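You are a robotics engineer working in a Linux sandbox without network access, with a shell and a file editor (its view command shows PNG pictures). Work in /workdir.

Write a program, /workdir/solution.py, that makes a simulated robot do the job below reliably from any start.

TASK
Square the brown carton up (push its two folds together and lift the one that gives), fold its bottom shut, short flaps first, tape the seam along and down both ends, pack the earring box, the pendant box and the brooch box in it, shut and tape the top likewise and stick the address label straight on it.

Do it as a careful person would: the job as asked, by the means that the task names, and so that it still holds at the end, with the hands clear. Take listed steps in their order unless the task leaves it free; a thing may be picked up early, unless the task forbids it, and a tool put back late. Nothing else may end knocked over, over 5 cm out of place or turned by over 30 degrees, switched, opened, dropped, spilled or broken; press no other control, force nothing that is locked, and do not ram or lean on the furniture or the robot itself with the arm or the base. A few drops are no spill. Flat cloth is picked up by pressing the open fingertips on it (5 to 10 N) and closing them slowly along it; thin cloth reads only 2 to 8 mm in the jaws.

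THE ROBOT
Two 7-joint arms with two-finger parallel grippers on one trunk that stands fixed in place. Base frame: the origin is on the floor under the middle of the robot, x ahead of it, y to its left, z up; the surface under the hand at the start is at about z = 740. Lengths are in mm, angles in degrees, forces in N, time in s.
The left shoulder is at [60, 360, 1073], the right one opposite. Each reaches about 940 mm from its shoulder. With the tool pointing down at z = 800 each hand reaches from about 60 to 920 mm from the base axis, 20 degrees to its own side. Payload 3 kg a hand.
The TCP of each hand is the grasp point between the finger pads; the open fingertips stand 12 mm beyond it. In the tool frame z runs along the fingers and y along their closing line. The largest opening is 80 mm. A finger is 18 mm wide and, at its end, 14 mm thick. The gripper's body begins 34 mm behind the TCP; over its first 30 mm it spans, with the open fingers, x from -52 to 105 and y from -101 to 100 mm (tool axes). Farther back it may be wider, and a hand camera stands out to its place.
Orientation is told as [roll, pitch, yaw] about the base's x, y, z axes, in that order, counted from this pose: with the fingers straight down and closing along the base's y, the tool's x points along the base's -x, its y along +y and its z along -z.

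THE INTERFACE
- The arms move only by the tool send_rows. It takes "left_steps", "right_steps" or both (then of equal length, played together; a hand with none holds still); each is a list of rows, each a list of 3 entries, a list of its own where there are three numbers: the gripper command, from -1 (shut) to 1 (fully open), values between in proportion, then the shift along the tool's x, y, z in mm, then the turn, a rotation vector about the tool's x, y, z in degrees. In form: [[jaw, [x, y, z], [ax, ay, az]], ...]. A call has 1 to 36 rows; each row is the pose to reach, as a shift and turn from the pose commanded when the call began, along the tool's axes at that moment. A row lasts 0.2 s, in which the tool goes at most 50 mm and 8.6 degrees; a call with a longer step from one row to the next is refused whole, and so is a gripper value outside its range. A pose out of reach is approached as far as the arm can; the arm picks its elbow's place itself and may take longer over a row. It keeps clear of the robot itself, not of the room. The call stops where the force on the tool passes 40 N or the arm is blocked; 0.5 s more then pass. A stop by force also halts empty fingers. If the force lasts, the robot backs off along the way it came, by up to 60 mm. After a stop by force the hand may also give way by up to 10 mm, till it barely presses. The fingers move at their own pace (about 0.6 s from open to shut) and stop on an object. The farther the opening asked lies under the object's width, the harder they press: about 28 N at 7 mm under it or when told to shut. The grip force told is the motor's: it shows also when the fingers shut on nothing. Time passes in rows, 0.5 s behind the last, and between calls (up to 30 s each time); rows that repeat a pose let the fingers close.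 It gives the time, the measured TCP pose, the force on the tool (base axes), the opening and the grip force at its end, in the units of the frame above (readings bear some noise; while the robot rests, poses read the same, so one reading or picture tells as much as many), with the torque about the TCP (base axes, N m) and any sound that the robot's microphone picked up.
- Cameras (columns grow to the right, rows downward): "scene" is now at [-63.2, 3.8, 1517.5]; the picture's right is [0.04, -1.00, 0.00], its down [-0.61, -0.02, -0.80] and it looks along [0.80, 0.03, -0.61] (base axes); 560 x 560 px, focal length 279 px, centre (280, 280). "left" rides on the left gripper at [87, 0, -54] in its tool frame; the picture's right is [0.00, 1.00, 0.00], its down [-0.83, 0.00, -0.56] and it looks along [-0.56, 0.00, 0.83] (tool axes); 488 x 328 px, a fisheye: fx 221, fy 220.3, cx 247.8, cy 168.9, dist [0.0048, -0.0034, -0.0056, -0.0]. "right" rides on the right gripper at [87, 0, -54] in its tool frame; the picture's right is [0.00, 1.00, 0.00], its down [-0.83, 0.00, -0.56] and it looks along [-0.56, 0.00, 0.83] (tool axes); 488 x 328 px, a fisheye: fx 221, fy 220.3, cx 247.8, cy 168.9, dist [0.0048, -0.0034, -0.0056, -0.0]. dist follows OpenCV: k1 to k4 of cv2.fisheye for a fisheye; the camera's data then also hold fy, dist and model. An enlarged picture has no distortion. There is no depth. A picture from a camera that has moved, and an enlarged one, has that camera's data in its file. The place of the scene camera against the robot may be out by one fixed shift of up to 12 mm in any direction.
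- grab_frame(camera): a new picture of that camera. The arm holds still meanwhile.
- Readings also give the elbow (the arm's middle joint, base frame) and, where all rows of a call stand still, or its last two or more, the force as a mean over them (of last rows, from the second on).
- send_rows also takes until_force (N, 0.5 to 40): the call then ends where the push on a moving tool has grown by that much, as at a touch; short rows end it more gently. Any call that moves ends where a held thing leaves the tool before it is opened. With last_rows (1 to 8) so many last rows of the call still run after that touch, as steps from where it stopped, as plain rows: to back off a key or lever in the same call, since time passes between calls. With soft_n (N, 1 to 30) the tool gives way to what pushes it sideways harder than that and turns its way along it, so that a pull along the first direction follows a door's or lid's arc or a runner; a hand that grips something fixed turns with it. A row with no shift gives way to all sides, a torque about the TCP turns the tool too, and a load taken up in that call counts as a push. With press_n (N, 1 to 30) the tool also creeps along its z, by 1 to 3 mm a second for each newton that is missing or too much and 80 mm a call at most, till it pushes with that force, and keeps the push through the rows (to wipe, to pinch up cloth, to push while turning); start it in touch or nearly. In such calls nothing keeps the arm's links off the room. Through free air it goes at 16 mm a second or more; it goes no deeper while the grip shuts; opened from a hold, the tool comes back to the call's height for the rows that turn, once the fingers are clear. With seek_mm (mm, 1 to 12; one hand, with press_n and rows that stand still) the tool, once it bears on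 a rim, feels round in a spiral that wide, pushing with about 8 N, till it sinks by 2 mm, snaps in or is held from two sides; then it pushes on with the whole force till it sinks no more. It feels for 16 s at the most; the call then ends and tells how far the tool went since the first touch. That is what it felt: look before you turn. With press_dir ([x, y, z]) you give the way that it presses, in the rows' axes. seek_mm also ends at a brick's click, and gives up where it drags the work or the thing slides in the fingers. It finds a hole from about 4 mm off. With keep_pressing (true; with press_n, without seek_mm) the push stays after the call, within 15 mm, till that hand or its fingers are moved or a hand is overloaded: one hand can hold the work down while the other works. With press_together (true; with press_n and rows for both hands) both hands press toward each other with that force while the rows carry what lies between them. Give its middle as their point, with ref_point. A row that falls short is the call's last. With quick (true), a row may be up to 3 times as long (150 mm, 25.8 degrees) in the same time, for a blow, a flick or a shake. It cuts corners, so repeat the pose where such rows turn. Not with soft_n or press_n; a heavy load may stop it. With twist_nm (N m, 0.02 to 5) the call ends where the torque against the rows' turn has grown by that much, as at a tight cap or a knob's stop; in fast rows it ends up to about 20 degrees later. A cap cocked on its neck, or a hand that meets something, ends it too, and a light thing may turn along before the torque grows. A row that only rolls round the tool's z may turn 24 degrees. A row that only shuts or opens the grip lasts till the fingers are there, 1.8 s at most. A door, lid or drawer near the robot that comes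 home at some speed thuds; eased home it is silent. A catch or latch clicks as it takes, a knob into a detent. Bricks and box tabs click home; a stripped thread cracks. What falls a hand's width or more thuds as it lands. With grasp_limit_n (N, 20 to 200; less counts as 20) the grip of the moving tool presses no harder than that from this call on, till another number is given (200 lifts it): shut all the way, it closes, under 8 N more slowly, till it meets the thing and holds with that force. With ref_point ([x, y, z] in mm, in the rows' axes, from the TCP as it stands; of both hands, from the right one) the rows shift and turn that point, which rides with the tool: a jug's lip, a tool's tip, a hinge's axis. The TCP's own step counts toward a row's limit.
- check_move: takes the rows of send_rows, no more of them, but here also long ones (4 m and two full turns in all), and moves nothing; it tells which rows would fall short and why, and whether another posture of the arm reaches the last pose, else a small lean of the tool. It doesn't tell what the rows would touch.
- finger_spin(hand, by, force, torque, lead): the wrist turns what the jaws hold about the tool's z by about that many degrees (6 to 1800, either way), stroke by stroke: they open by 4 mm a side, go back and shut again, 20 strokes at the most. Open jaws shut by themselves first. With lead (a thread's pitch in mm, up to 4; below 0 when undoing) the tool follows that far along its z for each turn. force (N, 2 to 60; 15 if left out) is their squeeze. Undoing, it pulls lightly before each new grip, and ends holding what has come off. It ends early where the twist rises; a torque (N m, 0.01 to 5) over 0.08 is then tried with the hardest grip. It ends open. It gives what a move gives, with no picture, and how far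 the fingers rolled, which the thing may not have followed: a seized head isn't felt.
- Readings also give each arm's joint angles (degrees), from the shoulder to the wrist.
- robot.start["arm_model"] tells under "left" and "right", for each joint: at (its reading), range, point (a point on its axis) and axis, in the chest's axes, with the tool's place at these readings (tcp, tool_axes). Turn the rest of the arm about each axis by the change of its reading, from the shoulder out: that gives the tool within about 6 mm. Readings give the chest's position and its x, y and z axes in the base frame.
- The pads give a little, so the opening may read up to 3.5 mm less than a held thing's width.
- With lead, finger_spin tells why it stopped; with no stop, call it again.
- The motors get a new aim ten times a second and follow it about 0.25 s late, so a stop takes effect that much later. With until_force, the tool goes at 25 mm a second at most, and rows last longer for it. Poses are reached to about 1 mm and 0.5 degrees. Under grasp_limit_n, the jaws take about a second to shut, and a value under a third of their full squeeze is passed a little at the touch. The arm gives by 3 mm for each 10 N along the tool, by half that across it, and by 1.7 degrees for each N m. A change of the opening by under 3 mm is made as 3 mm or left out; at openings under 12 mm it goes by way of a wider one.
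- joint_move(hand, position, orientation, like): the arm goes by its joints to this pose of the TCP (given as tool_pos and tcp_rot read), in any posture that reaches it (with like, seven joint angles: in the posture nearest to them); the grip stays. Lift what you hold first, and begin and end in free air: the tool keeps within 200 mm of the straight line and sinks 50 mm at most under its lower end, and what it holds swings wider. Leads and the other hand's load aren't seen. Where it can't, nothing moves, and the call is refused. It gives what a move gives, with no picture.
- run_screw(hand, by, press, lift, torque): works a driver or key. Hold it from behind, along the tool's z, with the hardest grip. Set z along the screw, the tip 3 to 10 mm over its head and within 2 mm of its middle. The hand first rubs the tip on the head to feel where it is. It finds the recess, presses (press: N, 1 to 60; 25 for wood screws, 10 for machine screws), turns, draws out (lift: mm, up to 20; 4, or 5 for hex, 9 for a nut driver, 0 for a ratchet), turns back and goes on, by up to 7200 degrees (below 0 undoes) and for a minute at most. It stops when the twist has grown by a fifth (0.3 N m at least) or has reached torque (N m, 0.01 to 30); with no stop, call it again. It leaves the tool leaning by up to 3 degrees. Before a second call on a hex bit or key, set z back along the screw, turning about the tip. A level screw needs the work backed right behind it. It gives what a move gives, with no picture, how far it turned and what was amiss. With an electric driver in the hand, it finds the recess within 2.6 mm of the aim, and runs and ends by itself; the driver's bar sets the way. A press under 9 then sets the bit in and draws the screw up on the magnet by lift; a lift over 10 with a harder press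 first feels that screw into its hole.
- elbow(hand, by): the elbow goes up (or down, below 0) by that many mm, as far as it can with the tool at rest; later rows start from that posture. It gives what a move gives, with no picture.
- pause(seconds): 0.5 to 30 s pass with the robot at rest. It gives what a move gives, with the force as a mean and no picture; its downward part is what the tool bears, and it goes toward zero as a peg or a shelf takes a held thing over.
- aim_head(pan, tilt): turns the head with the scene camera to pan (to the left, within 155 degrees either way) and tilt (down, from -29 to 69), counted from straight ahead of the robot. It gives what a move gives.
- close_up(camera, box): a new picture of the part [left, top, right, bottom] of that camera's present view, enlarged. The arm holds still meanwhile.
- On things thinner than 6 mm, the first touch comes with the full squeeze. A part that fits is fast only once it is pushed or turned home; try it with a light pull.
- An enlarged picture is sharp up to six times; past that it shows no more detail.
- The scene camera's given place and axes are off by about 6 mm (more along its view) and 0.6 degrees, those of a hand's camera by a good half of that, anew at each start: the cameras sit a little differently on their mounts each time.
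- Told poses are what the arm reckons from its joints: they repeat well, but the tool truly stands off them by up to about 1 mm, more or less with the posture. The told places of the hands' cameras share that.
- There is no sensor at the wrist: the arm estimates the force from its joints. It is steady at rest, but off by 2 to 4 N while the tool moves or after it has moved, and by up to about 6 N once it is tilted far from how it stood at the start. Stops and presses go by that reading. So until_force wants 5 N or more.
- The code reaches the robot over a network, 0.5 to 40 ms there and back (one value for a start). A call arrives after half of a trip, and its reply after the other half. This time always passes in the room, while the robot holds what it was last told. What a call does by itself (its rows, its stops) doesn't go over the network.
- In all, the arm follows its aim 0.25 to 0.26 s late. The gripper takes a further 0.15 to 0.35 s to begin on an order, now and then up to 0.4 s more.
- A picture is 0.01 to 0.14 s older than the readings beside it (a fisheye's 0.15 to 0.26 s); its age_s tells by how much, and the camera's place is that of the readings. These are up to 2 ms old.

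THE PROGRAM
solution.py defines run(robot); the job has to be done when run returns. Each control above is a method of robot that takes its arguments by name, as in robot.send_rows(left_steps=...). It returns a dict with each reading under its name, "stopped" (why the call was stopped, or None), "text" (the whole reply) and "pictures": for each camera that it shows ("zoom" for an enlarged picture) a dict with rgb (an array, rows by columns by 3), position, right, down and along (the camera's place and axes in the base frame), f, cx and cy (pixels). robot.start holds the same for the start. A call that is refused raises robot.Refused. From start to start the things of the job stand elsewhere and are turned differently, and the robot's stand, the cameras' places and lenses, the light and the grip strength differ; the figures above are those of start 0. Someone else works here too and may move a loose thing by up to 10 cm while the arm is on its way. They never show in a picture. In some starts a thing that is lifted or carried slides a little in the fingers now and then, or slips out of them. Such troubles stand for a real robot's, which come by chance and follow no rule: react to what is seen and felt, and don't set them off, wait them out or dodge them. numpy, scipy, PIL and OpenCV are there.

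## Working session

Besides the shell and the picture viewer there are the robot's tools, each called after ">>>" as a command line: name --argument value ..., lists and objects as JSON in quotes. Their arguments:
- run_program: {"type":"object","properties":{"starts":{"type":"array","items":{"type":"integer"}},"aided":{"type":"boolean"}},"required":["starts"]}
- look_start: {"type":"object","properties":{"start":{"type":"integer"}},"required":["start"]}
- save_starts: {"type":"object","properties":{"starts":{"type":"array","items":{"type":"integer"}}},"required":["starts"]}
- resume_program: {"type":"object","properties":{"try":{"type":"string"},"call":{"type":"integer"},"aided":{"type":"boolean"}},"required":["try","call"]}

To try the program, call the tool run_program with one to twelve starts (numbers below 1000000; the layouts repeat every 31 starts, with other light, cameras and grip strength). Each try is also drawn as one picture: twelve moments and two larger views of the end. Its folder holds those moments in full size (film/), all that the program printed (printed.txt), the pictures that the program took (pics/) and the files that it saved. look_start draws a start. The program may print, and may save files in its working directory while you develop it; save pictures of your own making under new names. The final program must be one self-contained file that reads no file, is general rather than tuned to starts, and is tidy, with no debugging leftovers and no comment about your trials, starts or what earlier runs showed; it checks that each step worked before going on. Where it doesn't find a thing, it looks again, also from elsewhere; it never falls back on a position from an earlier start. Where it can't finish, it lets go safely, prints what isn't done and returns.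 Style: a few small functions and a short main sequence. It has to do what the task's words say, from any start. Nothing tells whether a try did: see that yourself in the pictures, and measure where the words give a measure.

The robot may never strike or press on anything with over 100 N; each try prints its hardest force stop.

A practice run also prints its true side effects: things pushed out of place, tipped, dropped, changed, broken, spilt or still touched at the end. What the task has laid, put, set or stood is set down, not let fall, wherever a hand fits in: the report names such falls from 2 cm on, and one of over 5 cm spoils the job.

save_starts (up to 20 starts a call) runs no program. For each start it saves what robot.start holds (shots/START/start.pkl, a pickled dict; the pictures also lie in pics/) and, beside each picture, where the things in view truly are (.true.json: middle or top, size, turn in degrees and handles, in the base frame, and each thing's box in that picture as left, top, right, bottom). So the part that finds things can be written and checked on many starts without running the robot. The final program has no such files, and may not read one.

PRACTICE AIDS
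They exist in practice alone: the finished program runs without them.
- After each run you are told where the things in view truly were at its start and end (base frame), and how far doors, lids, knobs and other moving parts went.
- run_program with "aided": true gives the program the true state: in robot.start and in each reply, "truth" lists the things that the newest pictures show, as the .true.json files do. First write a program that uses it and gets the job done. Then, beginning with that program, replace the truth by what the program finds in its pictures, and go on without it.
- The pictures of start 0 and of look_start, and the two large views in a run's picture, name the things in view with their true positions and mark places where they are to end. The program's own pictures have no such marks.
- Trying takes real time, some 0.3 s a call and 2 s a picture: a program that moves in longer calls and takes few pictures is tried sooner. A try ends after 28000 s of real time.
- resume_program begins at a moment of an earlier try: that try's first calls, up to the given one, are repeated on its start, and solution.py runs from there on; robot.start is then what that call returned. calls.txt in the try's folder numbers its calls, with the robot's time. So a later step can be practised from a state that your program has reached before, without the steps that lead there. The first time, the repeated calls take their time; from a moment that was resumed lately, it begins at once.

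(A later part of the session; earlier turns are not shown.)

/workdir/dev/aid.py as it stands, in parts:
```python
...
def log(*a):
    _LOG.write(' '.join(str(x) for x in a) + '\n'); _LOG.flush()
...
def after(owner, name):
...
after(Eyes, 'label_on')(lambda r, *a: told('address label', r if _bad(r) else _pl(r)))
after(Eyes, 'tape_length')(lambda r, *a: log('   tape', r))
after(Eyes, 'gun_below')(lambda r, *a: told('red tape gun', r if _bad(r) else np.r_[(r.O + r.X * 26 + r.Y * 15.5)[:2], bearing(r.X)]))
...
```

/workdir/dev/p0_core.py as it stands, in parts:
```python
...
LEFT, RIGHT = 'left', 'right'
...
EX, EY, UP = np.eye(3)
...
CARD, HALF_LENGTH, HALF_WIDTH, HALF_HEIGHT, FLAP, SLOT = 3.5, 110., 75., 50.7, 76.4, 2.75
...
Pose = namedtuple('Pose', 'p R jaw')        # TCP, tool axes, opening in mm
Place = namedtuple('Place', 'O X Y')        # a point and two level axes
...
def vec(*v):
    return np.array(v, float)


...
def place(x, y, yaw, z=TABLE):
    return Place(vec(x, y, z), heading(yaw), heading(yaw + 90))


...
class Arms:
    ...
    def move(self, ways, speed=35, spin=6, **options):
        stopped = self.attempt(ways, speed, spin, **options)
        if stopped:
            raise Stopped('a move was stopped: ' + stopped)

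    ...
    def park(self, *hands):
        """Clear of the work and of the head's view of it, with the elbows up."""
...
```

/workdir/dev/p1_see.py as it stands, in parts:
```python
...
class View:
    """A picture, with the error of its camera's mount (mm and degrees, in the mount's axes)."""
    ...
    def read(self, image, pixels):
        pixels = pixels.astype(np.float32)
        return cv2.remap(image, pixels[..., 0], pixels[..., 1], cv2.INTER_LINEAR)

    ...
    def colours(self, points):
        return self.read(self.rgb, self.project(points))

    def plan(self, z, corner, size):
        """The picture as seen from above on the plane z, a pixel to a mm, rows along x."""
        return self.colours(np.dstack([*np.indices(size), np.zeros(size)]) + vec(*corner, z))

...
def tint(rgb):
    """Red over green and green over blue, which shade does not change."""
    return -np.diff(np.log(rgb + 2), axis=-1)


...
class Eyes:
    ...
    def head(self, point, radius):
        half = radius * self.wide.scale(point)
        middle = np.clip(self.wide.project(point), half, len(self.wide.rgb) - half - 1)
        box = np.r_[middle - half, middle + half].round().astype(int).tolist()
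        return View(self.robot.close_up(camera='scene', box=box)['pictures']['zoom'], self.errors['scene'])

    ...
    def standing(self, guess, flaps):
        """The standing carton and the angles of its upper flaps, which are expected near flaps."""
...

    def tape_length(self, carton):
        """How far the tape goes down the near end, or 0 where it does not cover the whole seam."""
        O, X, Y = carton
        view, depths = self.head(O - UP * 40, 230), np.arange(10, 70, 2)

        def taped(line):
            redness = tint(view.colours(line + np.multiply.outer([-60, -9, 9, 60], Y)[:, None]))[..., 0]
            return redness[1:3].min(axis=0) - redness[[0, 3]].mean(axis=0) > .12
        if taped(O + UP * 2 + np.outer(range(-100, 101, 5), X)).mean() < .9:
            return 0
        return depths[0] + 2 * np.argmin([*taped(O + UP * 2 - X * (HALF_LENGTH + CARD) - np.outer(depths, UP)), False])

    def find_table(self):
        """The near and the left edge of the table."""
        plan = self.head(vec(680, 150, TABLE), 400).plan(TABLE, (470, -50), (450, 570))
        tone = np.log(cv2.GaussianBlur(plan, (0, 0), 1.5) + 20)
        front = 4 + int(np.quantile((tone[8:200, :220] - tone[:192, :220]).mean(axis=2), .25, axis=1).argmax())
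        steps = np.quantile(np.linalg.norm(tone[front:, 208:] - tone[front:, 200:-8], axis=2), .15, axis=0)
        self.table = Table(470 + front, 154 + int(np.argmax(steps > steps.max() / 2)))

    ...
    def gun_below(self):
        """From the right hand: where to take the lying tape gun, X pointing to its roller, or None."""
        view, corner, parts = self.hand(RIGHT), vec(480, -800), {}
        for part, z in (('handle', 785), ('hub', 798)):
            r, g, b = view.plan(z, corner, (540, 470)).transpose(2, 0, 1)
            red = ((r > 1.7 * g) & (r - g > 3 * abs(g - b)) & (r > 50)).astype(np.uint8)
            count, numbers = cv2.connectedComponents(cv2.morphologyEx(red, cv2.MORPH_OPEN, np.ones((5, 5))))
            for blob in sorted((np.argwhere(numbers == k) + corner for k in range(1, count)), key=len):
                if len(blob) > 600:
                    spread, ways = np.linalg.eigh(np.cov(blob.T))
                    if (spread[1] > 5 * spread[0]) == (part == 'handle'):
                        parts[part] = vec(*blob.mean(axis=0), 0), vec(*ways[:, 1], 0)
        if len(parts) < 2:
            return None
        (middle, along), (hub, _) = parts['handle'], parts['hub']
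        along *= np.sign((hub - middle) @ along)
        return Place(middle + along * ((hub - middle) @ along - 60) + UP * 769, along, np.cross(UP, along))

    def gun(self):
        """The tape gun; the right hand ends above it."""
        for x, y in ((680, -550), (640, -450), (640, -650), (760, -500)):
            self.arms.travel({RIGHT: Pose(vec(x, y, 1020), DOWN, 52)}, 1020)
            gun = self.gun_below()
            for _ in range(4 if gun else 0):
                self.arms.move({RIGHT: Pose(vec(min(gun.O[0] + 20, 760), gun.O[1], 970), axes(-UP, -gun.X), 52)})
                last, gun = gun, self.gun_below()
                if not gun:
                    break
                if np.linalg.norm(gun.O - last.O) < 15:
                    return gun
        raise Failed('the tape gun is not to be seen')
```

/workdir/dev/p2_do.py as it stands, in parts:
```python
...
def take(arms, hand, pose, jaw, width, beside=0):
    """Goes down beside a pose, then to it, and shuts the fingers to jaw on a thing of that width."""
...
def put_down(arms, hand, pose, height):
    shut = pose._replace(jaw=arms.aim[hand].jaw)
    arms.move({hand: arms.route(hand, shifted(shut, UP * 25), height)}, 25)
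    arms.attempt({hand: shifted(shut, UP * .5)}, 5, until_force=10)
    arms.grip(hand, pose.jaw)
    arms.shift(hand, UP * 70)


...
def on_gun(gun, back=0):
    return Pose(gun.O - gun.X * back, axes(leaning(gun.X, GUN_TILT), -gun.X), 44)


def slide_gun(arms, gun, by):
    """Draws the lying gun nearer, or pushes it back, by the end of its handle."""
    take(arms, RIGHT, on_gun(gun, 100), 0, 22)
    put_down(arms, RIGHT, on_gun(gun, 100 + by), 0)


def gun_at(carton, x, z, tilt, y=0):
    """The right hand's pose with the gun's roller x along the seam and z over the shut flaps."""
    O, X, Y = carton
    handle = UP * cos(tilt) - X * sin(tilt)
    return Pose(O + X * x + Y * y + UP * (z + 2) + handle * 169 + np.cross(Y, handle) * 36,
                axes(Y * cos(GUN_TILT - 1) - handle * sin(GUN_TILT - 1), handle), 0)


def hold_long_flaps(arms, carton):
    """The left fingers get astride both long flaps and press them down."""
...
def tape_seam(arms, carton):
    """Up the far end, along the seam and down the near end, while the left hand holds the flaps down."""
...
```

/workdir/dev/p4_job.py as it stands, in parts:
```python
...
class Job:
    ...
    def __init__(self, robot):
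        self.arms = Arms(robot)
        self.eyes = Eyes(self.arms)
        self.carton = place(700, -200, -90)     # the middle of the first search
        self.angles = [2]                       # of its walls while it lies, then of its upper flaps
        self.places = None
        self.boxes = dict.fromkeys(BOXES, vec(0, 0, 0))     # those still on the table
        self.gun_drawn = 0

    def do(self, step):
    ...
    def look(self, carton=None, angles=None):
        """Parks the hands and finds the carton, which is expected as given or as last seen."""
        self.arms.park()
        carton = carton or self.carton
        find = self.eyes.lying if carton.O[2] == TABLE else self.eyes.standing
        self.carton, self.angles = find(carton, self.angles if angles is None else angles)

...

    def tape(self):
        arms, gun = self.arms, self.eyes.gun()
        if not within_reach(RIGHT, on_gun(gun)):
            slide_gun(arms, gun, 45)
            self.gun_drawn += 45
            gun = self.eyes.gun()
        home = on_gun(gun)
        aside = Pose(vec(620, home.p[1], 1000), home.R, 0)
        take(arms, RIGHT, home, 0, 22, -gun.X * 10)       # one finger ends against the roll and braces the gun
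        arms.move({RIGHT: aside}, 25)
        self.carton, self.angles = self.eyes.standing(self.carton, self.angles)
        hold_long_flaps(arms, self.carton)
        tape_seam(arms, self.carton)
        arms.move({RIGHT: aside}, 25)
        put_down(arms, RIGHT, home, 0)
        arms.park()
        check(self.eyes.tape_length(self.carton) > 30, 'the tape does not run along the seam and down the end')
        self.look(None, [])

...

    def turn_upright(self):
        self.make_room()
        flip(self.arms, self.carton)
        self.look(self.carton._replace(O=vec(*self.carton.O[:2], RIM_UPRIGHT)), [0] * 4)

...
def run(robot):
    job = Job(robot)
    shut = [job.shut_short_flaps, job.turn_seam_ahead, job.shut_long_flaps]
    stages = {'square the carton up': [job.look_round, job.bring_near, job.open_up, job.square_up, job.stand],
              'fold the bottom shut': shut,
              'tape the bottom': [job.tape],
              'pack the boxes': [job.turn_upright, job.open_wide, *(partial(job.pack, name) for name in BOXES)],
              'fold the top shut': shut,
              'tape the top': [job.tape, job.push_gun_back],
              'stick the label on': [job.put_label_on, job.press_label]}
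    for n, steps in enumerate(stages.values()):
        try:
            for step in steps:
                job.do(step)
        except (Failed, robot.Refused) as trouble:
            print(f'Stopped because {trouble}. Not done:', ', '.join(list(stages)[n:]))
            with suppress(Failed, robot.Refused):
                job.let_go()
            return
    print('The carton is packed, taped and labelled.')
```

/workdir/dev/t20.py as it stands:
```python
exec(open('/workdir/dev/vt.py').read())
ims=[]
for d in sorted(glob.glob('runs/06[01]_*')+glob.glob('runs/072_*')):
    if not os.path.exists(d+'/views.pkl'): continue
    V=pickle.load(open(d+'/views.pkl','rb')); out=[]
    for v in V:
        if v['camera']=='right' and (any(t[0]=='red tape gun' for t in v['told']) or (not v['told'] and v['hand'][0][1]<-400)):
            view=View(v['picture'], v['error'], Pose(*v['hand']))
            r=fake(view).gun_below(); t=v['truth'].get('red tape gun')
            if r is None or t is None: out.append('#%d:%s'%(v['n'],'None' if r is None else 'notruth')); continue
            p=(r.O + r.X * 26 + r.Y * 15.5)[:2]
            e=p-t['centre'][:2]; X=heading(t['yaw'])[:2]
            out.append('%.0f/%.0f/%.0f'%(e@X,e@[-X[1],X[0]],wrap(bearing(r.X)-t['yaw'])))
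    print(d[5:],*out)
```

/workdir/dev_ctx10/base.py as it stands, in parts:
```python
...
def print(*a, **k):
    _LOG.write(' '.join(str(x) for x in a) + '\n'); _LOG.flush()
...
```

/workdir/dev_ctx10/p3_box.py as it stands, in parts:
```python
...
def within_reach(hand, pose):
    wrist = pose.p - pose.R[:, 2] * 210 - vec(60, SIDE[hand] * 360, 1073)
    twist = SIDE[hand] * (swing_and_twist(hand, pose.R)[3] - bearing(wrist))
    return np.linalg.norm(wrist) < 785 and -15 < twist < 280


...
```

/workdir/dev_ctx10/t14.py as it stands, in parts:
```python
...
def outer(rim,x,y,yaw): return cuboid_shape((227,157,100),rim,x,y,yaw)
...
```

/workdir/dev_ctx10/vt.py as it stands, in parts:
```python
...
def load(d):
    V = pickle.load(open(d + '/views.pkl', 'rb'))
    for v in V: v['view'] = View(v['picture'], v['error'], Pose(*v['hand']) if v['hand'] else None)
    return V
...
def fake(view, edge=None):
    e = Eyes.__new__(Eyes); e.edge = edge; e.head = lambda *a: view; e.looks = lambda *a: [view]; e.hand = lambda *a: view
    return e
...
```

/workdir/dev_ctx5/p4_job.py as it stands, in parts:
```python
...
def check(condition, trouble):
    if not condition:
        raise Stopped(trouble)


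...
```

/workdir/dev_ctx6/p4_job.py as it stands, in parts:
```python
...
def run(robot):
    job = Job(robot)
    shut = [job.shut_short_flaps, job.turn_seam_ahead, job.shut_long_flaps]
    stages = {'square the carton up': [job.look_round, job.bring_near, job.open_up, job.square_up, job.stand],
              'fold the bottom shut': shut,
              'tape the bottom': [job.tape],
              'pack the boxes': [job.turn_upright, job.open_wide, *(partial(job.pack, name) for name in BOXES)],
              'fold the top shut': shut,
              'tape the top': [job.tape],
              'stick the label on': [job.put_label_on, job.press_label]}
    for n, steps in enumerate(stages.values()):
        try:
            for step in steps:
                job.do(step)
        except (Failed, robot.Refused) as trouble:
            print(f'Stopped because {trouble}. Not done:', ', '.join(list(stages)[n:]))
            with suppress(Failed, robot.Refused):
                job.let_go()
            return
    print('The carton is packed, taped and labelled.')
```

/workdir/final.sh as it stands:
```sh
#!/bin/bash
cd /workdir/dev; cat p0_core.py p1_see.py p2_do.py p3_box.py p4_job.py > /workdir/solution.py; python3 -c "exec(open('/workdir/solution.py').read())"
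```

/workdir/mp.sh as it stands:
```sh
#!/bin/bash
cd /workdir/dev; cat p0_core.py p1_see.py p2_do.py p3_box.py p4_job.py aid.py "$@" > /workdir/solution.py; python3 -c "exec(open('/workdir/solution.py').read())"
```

View /workdir/m.png

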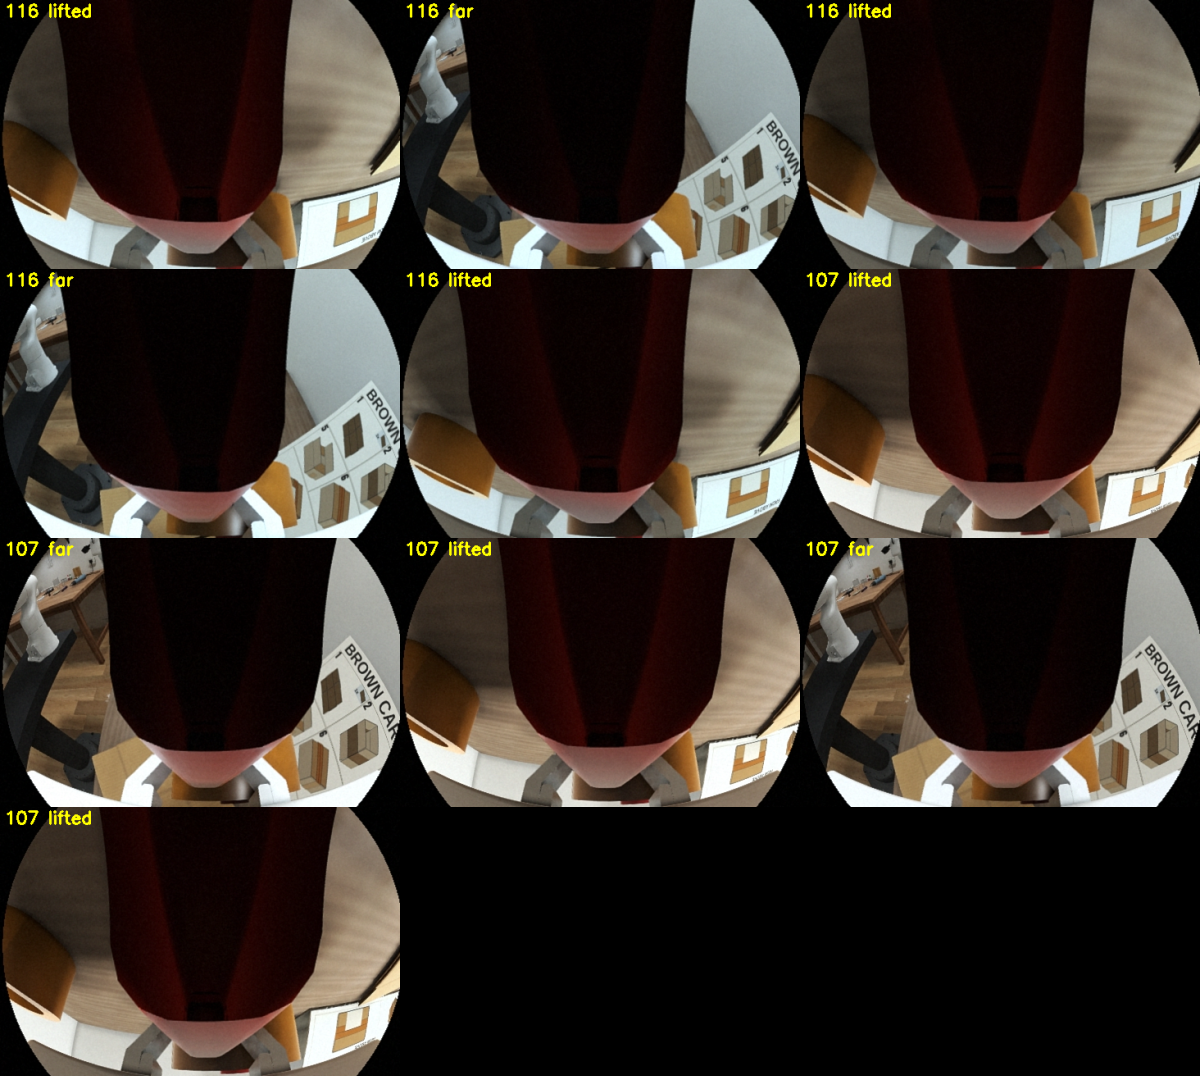

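```bash
cd /workdir; cat jumps.py; python3 jumps.py runs/061_* runs/072_* 2>&1 | cut -c1-220 | head -70
```

```text
import sys,re,numpy as np
"""things that moved in a step that should not move them"""
OK={'car':'drag_flat raise_fold break_creases stand_up roll_over flip swivel tape_seam'.split(),
    'red':'take tape tape_seam put_down grip hold_long_flaps'.split(),
    'box':'take put_down pack lower_in pull_box grip swivel'.split(),'add':'take_label grip lay_label'.split()}
for d in sys.argv[1:]:
    last={}; out=[]
    for l in open(d+'/log.txt'):
        if not l.startswith('#'): continue
        fn=l.split()[1].split(':')[0]
        its=re.findall(r'(\w{3}):(-?\d+),(-?\d+),(-?\d+)/(-?\d+)/(\d+)',l)
        for i,(n,*v) in enumerate(its):
            v=np.array(v,float)
            if n=='bro': n='car' if (i==0 and not(753<v[2]<758 and v[4] in(0,180)) and (v[4]>=2 or v[2]<753) and not(v[2]>756 and v[4]<30 and v[2]>762)) else 'brooch'
            k=n if n in OK else 'box'
            if n in last and np.linalg.norm(v[:2]-last[n][0][:2])>9 and not (set(last[n][1]+[fn])&set(OK[k])):
                out.append('%s %s %s %s->%s'%(l.split()[0],l.split()[1],n,last[n][0][:4].astype(int),v[:4].astype(int)))
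            last[n]=(v,[])
        for n in last:
            if not any(n[:3]==x[0] or (n=='car' and x[0]=='bro') for x in its): last[n][1].append(fn)
    print(d[5:],*[o.replace('  ',' ').replace('[ ','[') for o in out],sep='\n    ' if out else '')
061_start100
    #318 fold_long_flaps:9 car [631 -255 793 176]->[632 -246 792 176]
061_start101
061_start102
    #581 take_box:2 pen [595 260 754 -90]->[622 263 754 -90]
061_start107
    #262 tape:12 car [640 -173 917 140]->[603 -294 895 169]
061_start116
    #176 break_creases:16 ear [693 42 755 153]->[672 39 755 151]
    #219 stand_up:11 ear [672 47 755 154]->[673 24 755 154]
    #220 stand_up:12 ear [673 24 755 154]->[674 34 755 154]
    #319 flip:11 ear [673 35 755 154]->[667  9 756 154]
061_start122
    #278 spread_long_flaps:9 car [648 -10 793 -7]->[646 -20 792 -7]
    #433 fold_long_flaps:9 car [631 -169 793 175]->[633 -159 792 175]
    #433 fold_long_flaps:9 ear [637 -83 759 -5]->[640 -73 759 -5]
    #433 fold_long_flaps:9 pen [637 -84 788 -5]->[640 -74 788 -5]
    #433 fold_long_flaps:9 brooch [637 -82 818 85]->[640 -72 818 85]
061_start93
061_start94
061_start95
    #252 take_box:2 ear [587 260 755  0]->[583 235 755  0]
    #335 fold_long_flaps:9 ear [638 -163 759 -95]->[637 -172 759 -95]
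    #335 fold_long_flaps:9 pen [638 -166 788 175]->[637 -175 788 175]
    #335 fold_long_flaps:9 brooch [638 -165 818 -96]->[637 -174 818 -95]
061_start96
    #253 spread_long_flaps:9 car [641 -102 792  -5]->[639 -114 792  -5]
    #254 spread_long_flaps:10 car [639 -114 792  -5]->[636 -139 792  -5]
061_start97
    #119 let_go:6 car [627 -123 759 -90]->[626 -114 760 -89]
    #371 let_go:6 add [843 134 826 -90]->[800 134 841 -91]
    #374 park:3 add [800 134 841 -90]->[483 468 984 -30]
    #379 looks:6 add [489 467 984 -89]->[550 111 1003 -65]
    #382 park:3 add [550 111 1003 -65]->[489 467 984 -81]
    #383 looks:6 add [489 467 984 -81]->[629 234 1003  0]
    #386 park:3 add [629 234 1003  0]->[488 476 985  0]
061_start99
    #299 take_box:2 brooch [726 210 756  0]->[703 202 756  1]
    #348 fold_long_flaps:9 car [630 -256 793 175]->[632 -246 792 176]
    #348 fold_long_flaps:9 ear [634 -168 759 175]->[636 -158 759 175]
    #348 fold_long_flaps:9 pen [634 -168 788 175]->[636 -158 788 175]
    #348 fold_long_flaps:9 brooch [635 -168 818  86]->[637 -158 818  86]
072_start103
    #238 spread_long_flaps:9 car [706 -13 792 -14]->[702 -26 792 -14]
    #273 take_box:2 pen [646 234 754 -28]->[642 175 754 -28]
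    #357 fold_long_flaps:9 car [670 -163 793 167]->[673 -154 792 167]
    #357 fold_long_flaps:9 ear [686 -78 759 77]->[690 -69 759 77]
    #357 fold_long_flaps:9 pen [687 -79 788 -13]->[691 -69 788 -13]
    #357 fold_long_flaps:9 brooch [688 -79 818 167]->[692 -70 818 167]
072_start104
    #200 spread_long_flaps:9 car [645 -96 793 -7]->[644 -106 792  -7]
072_start106
072_start107
072_start110
072_start112
    #42 take_box:2 ear [712 117 755 -134]->[742  86 755 -134]
    #205 spread_long_flaps:9 car [644 -45 792 -7]->[642 -54 792 -7]
072_start113
    #342 fold_long_flaps:9 car [635 -252 793 176]->[636 -262 792 176]
    #342 fold_long_flaps:9 ear [638 -164 759  86]->[638 -174 759  86]
    #342 fold_long_flaps:9 pen [638 -164 788 176]->[639 -174 788 176]
    #342 fold_long_flaps:9 brooch [637 -164 818 -95]->[638 -173 818 -94]
072_start115
    #345 fold_long_flaps:9 car [630 -252 793 175]->[632 -243 792 175]
    #345 fold_long_flaps:9 ear [634 -165 759  -5]->[636 -155 759  -5]
    #345 fold_long_flaps:9 pen [635 -164 788  -4]->[637 -155 788  -5]
    #345 fold_long_flaps:9 brooch [635 -164 818 -95]->[637 -155 818 -95]
072_start116
072_start117
    #121 let_go:6 car [633 -141 748 -91]->[633 -110 754 -91]
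```

```bash
cd /workdir; cat > dev/ed.py <<'EOF'
def sub(f, a, b):
    f='/workdir/dev/'+f; s=open(f).read(); assert s.count(a)==1, (f, a, s.count(a)); open(f,'w').write(s.replace(a,b))
EOF
python3 - <<'EOF'
exec(open('/workdir/dev/ed.py').read())
sub('p1_see.py', "view.plan(z, corner, (540, 470))", "view.plan(z, corner, (540, 650))")
sub('p1_see.py', """        along *= np.sign((hub - middle) @ along)
        return Place(middle + along * ((hub - middle) @ along - 60) + UP * 769, along, np.cross(UP, along))
""", """        along *= np.sign((hub - middle) @ along)
        ahead, aside = (hub - middle) @ along, np.cross(along, hub - middle)[2]
        if not (90 < ahead < 150 and 10 < aside < 40):      # as it would be with the gun upside down
            return None
        return Place(middle + along * (ahead - 60) + UP * 769, along, np.cross(UP, along))
""")
sub('p1_see.py', "((680, -550), (640, -450), (640, -650), (760, -500))", "((680, -550), (640, -450), (640, -650), (760, -500), (760, -380))")
sub('p4_job.py', """        home = on_gun(gun)
        aside = Pose(vec(620, home.p[1], 1000), home.R, 0)
        take(arms, RIGHT, home, 0, 22, -gun.X * 10)       # one finger ends against the roll and braces the gun
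""", """        home = self.gun_home = self.gun_home or on_gun(gun)
        aside = Pose(vec(620, home.p[1], 1000), home.R, 0)
        take(arms, RIGHT, on_gun(gun), 0, 22, -gun.X * 10)      # one finger ends against the roll and braces the gun
""")
sub('p4_job.py', """        put_down(arms, RIGHT, home, 0)
        arms.park()
""", """        put_down(arms, RIGHT, home, 0)
        self.gun_home = None
        arms.park()
""")
sub('p4_job.py', """        self.gun_drawn = 0
""", """        self.gun_home = None        # where the tape gun is to be put back
        self.gun_drawn = 0          # by how much it was drawn into reach
""")
EOF
python3 dev/t20.py > /tmp/new2.txt; diff /tmp/new.txt /tmp/new2.txt
```

```text
19c19
< 061_start93 -0/-0/-0 0/-1/-0 -0/0/0 -0/-1/0 #174:None -15/-49/179 #180:None #183:None
---
> 061_start93 -0/-0/-0 0/-1/-0 -0/0/0 -0/-1/0 #174:None #177:None #180:None #183:None
```

```bash
cd /workdir; python3 - <<'EOF'
exec(open('/workdir/dev/ed.py').read())
s=open('dev/p4_job.py').read()
a=s.index("    def tape(self):"); b=s.index("    def turn_upright(self):")
s=s[:a]+'''    def take_gun(self):
        gun = self.eyes.gun()
        if not within_reach(RIGHT, on_gun(gun)):
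            slide_gun(self.arms, gun, 45)
            self.gun_drawn += 45
            gun = self.eyes.gun()
        self.gun_home = self.gun_home or on_gun(gun)
        take(self.arms, RIGHT, on_gun(gun), 0, 22, -gun.X * 10)     # one finger ends against the roll and braces the gun
        hold_gun_aside(self.arms, self.gun_home)

    def lay_gun_down(self):
        hold_gun_aside(self.arms, self.gun_home)
        put_down(self.arms, RIGHT, self.gun_home, 0)
        self.gun_home = None
        self.arms.park()

    def tape(self):
        if not self.eyes.taped(self.carton):
            self.take_gun()
            self.carton, self.angles = self.eyes.standing(self.carton, self.angles)
            hold_long_flaps(self.arms, self.carton)
            tape_seam(self.arms, self.carton)
            self.lay_gun_down()
            check(self.eyes.taped(self.carton), 'the tape does not run along the seam and down the end')
        self.look(None, [])

    def put_gun_back(self):
        if self.gun_home:       # it has slipped out of the fingers on its way there
            self.take_gun()
            self.lay_gun_down()
        if self.gun_drawn:
            slide_gun(self.arms, self.eyes.gun(), -self.gun_drawn)
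            self.arms.park()

'''+s[b:]
open('dev/p4_job.py','w').write(s)
sub('p4_job.py', """              'tape the top': [job.tape, job.push_gun_back],
              'stick the label on': [job.put_label_on, job.press_label]}""", """              'tape the top': [job.tape],
              'stick the label on': [job.put_label_on, job.press_label],
              'put the tape gun back': [job.put_gun_back]}""")
sub('p2_do.py', """def gun_at(carton""", """def hold_gun_aside(arms, home):
    arms.move({RIGHT: Pose(vec(620, home.p[1], 1000), home.R, 0)}, 25)


def gun_at(carton""")
s=open('dev/p1_see.py').read()
a=s.index("    def tape_length(self"); b=s.index("    def find_table(self):")
s=s[:a]+'''    def taped(self, carton):
        """Whether tape covers the whole seam and goes at least 30 mm down the near end."""
        O, X, Y = carton
        view = self.head(O - UP * 40, 230)

        def covered(start, way, distances):
            line = start + UP * 2 + np.outer(distances, way)
            redness = tint(view.colours(line + np.multiply.outer([-60, -9, 9, 60], Y)[:, None]))[..., 0]
            return np.mean(redness[1:3].min(axis=0) - redness[[0, 3]].mean(axis=0) > .12) > .9
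        return covered(O, X, range(-100, 101, 5)) and covered(O - X * (HALF_LENGTH + CARD), -UP, range(10, 34, 2))

'''+s[b:]
open('dev/p1_see.py','w').write(s)
sub('aid.py', "after(Eyes, 'tape_length')(lambda r, *a: log('   tape', r))", "after(Eyes, 'taped')(lambda r, *a: log('   taped', r))")
EOF
./mp.sh; grep -h "   tape " runs/072_*/log.txt | tr '\n' ' '; cat dev/t17.py
```

```text
   tape 62    tape 70    tape 62    tape 70    tape 62    tape 70    tape 60    tape 70    tape 62    tape 70    tape 62    tape 70    tape 0    tape 62    tape 62    tape 70    tape 62    tape 70    tape 62    tape 70 exec(open('/workdir/dev/vt.py').read())
"""near end wall, rectified: after 1st tape, after flip, at the end"""
ims=[]
for d in sys.argv[1:]:
    V=load(d); S=[(v,t) for v in V for t in v['told'] if t[0]=='standing' and v['camera']=='scene']
    shut=[(v,t) for v,t in S if len(t[1])==3]
    up=[(v,t) for v,t in S if t[3]==RIM_UPRIGHT]
    for v,t in shut[:1]+up[:1]+(shut[-1:] if len(shut)>1 else []):
        c=place(*t[1][:3],t[3]); O,X,Y=c
        a,b=np.meshgrid(np.arange(90,-90,-.75),np.arange(-20,125,.75))
        im=v['view'].colours(O-X*113.5+a[...,None]*Y-b[...,None]*UP+UP*3.5).astype(np.uint8).copy()
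        for z in (0,50,100): cv2.line(im,(0,int((z+20)/.75)),(12,int((z+20)/.75)),(0,255,0))
        cv2.putText(im,d.split('start')[1],(15,15),0,.5,(255,255,255))
        ims.append(im)
sheet(ims,6,195)
```

```bash
cd /workdir; cat > dev/t22.py <<'EOF'
exec(open('/workdir/dev/vt.py').read())
for d in sys.argv[1:]:
    V=pickle.load(open(d+'/views.pkl','rb')); out=[]
    for v in V:
        for t in v['told']:
            if t[0]=='standing' and v['camera']=='scene' and (len(t[1])==3 or min(t[1][3::2])>30):
                c=place(*t[1][:3],t[3]); view=View(v['picture'], v['error'])
                out.append(('S' if len(t[1])==3 else 'o')+str(int(fake(view).taped(c))))
    print(d[5:],*out)
EOF
python3 dev/t22.py runs/072_* runs/061_*
```

```text
072_start103 o0 o0 S1 o0 o0 S1 S0 S0
072_start104 o0 o0 S1 o0 o0 S1 S0 S0
072_start106 o0 o0 o0
072_start107 o0 o0 S1 o0 o0 S1 S0 S0
072_start110 o0 o0 o0 o0 o0
072_start112 o0 o0 S1 o0 o0 S1 S0 S0
072_start113 o0 o0 S1 o0 o0 S1 S0 S0
072_start115 o0 o0 S1 o0 o0 S1 S0 S0
072_start116 o0 o0 o0 o0 S1
072_start117 o0 o0 S1 o0 o0 o0 S1 S0 S0
072_start118 o0 o0 S1 o0 o0 S1 S0 S0
072_start97 o0 o0 S1 o0 o0 S1 S0 S0
061_start100 o0 o0 S1 o0 o0 S1 S0 S0
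061_start101 o0 o0 S1 o0 o0 S1 S0 S0
061_start102 o0 o0 S1 o0 o0 S1 S0 S0
061_start107 o0 o0
061_start116 o0 o0 S1
061_start122 o0 o0 S1 o0 o0 S1 S0 S0
061_start93 o0 o0 o0
061_start94 o0 o0 S1 o0 o0 S1 S0 S0
061_start95 o0 o0 S1 o0 o0 S1 S0 S0
061_start96 o0 o0 S1 o0 o0 S1 S0 S0
061_start97 o0 o0 S1 o0 o0 S1 S1
061_start99 o0 o0 S1 o0 o0 o0 o0 S1 S0 S0
```

```bash
cd /workdir; rm -rf dev_ctx11; cp -r dev dev_ctx11
```

```text
(no output)
```

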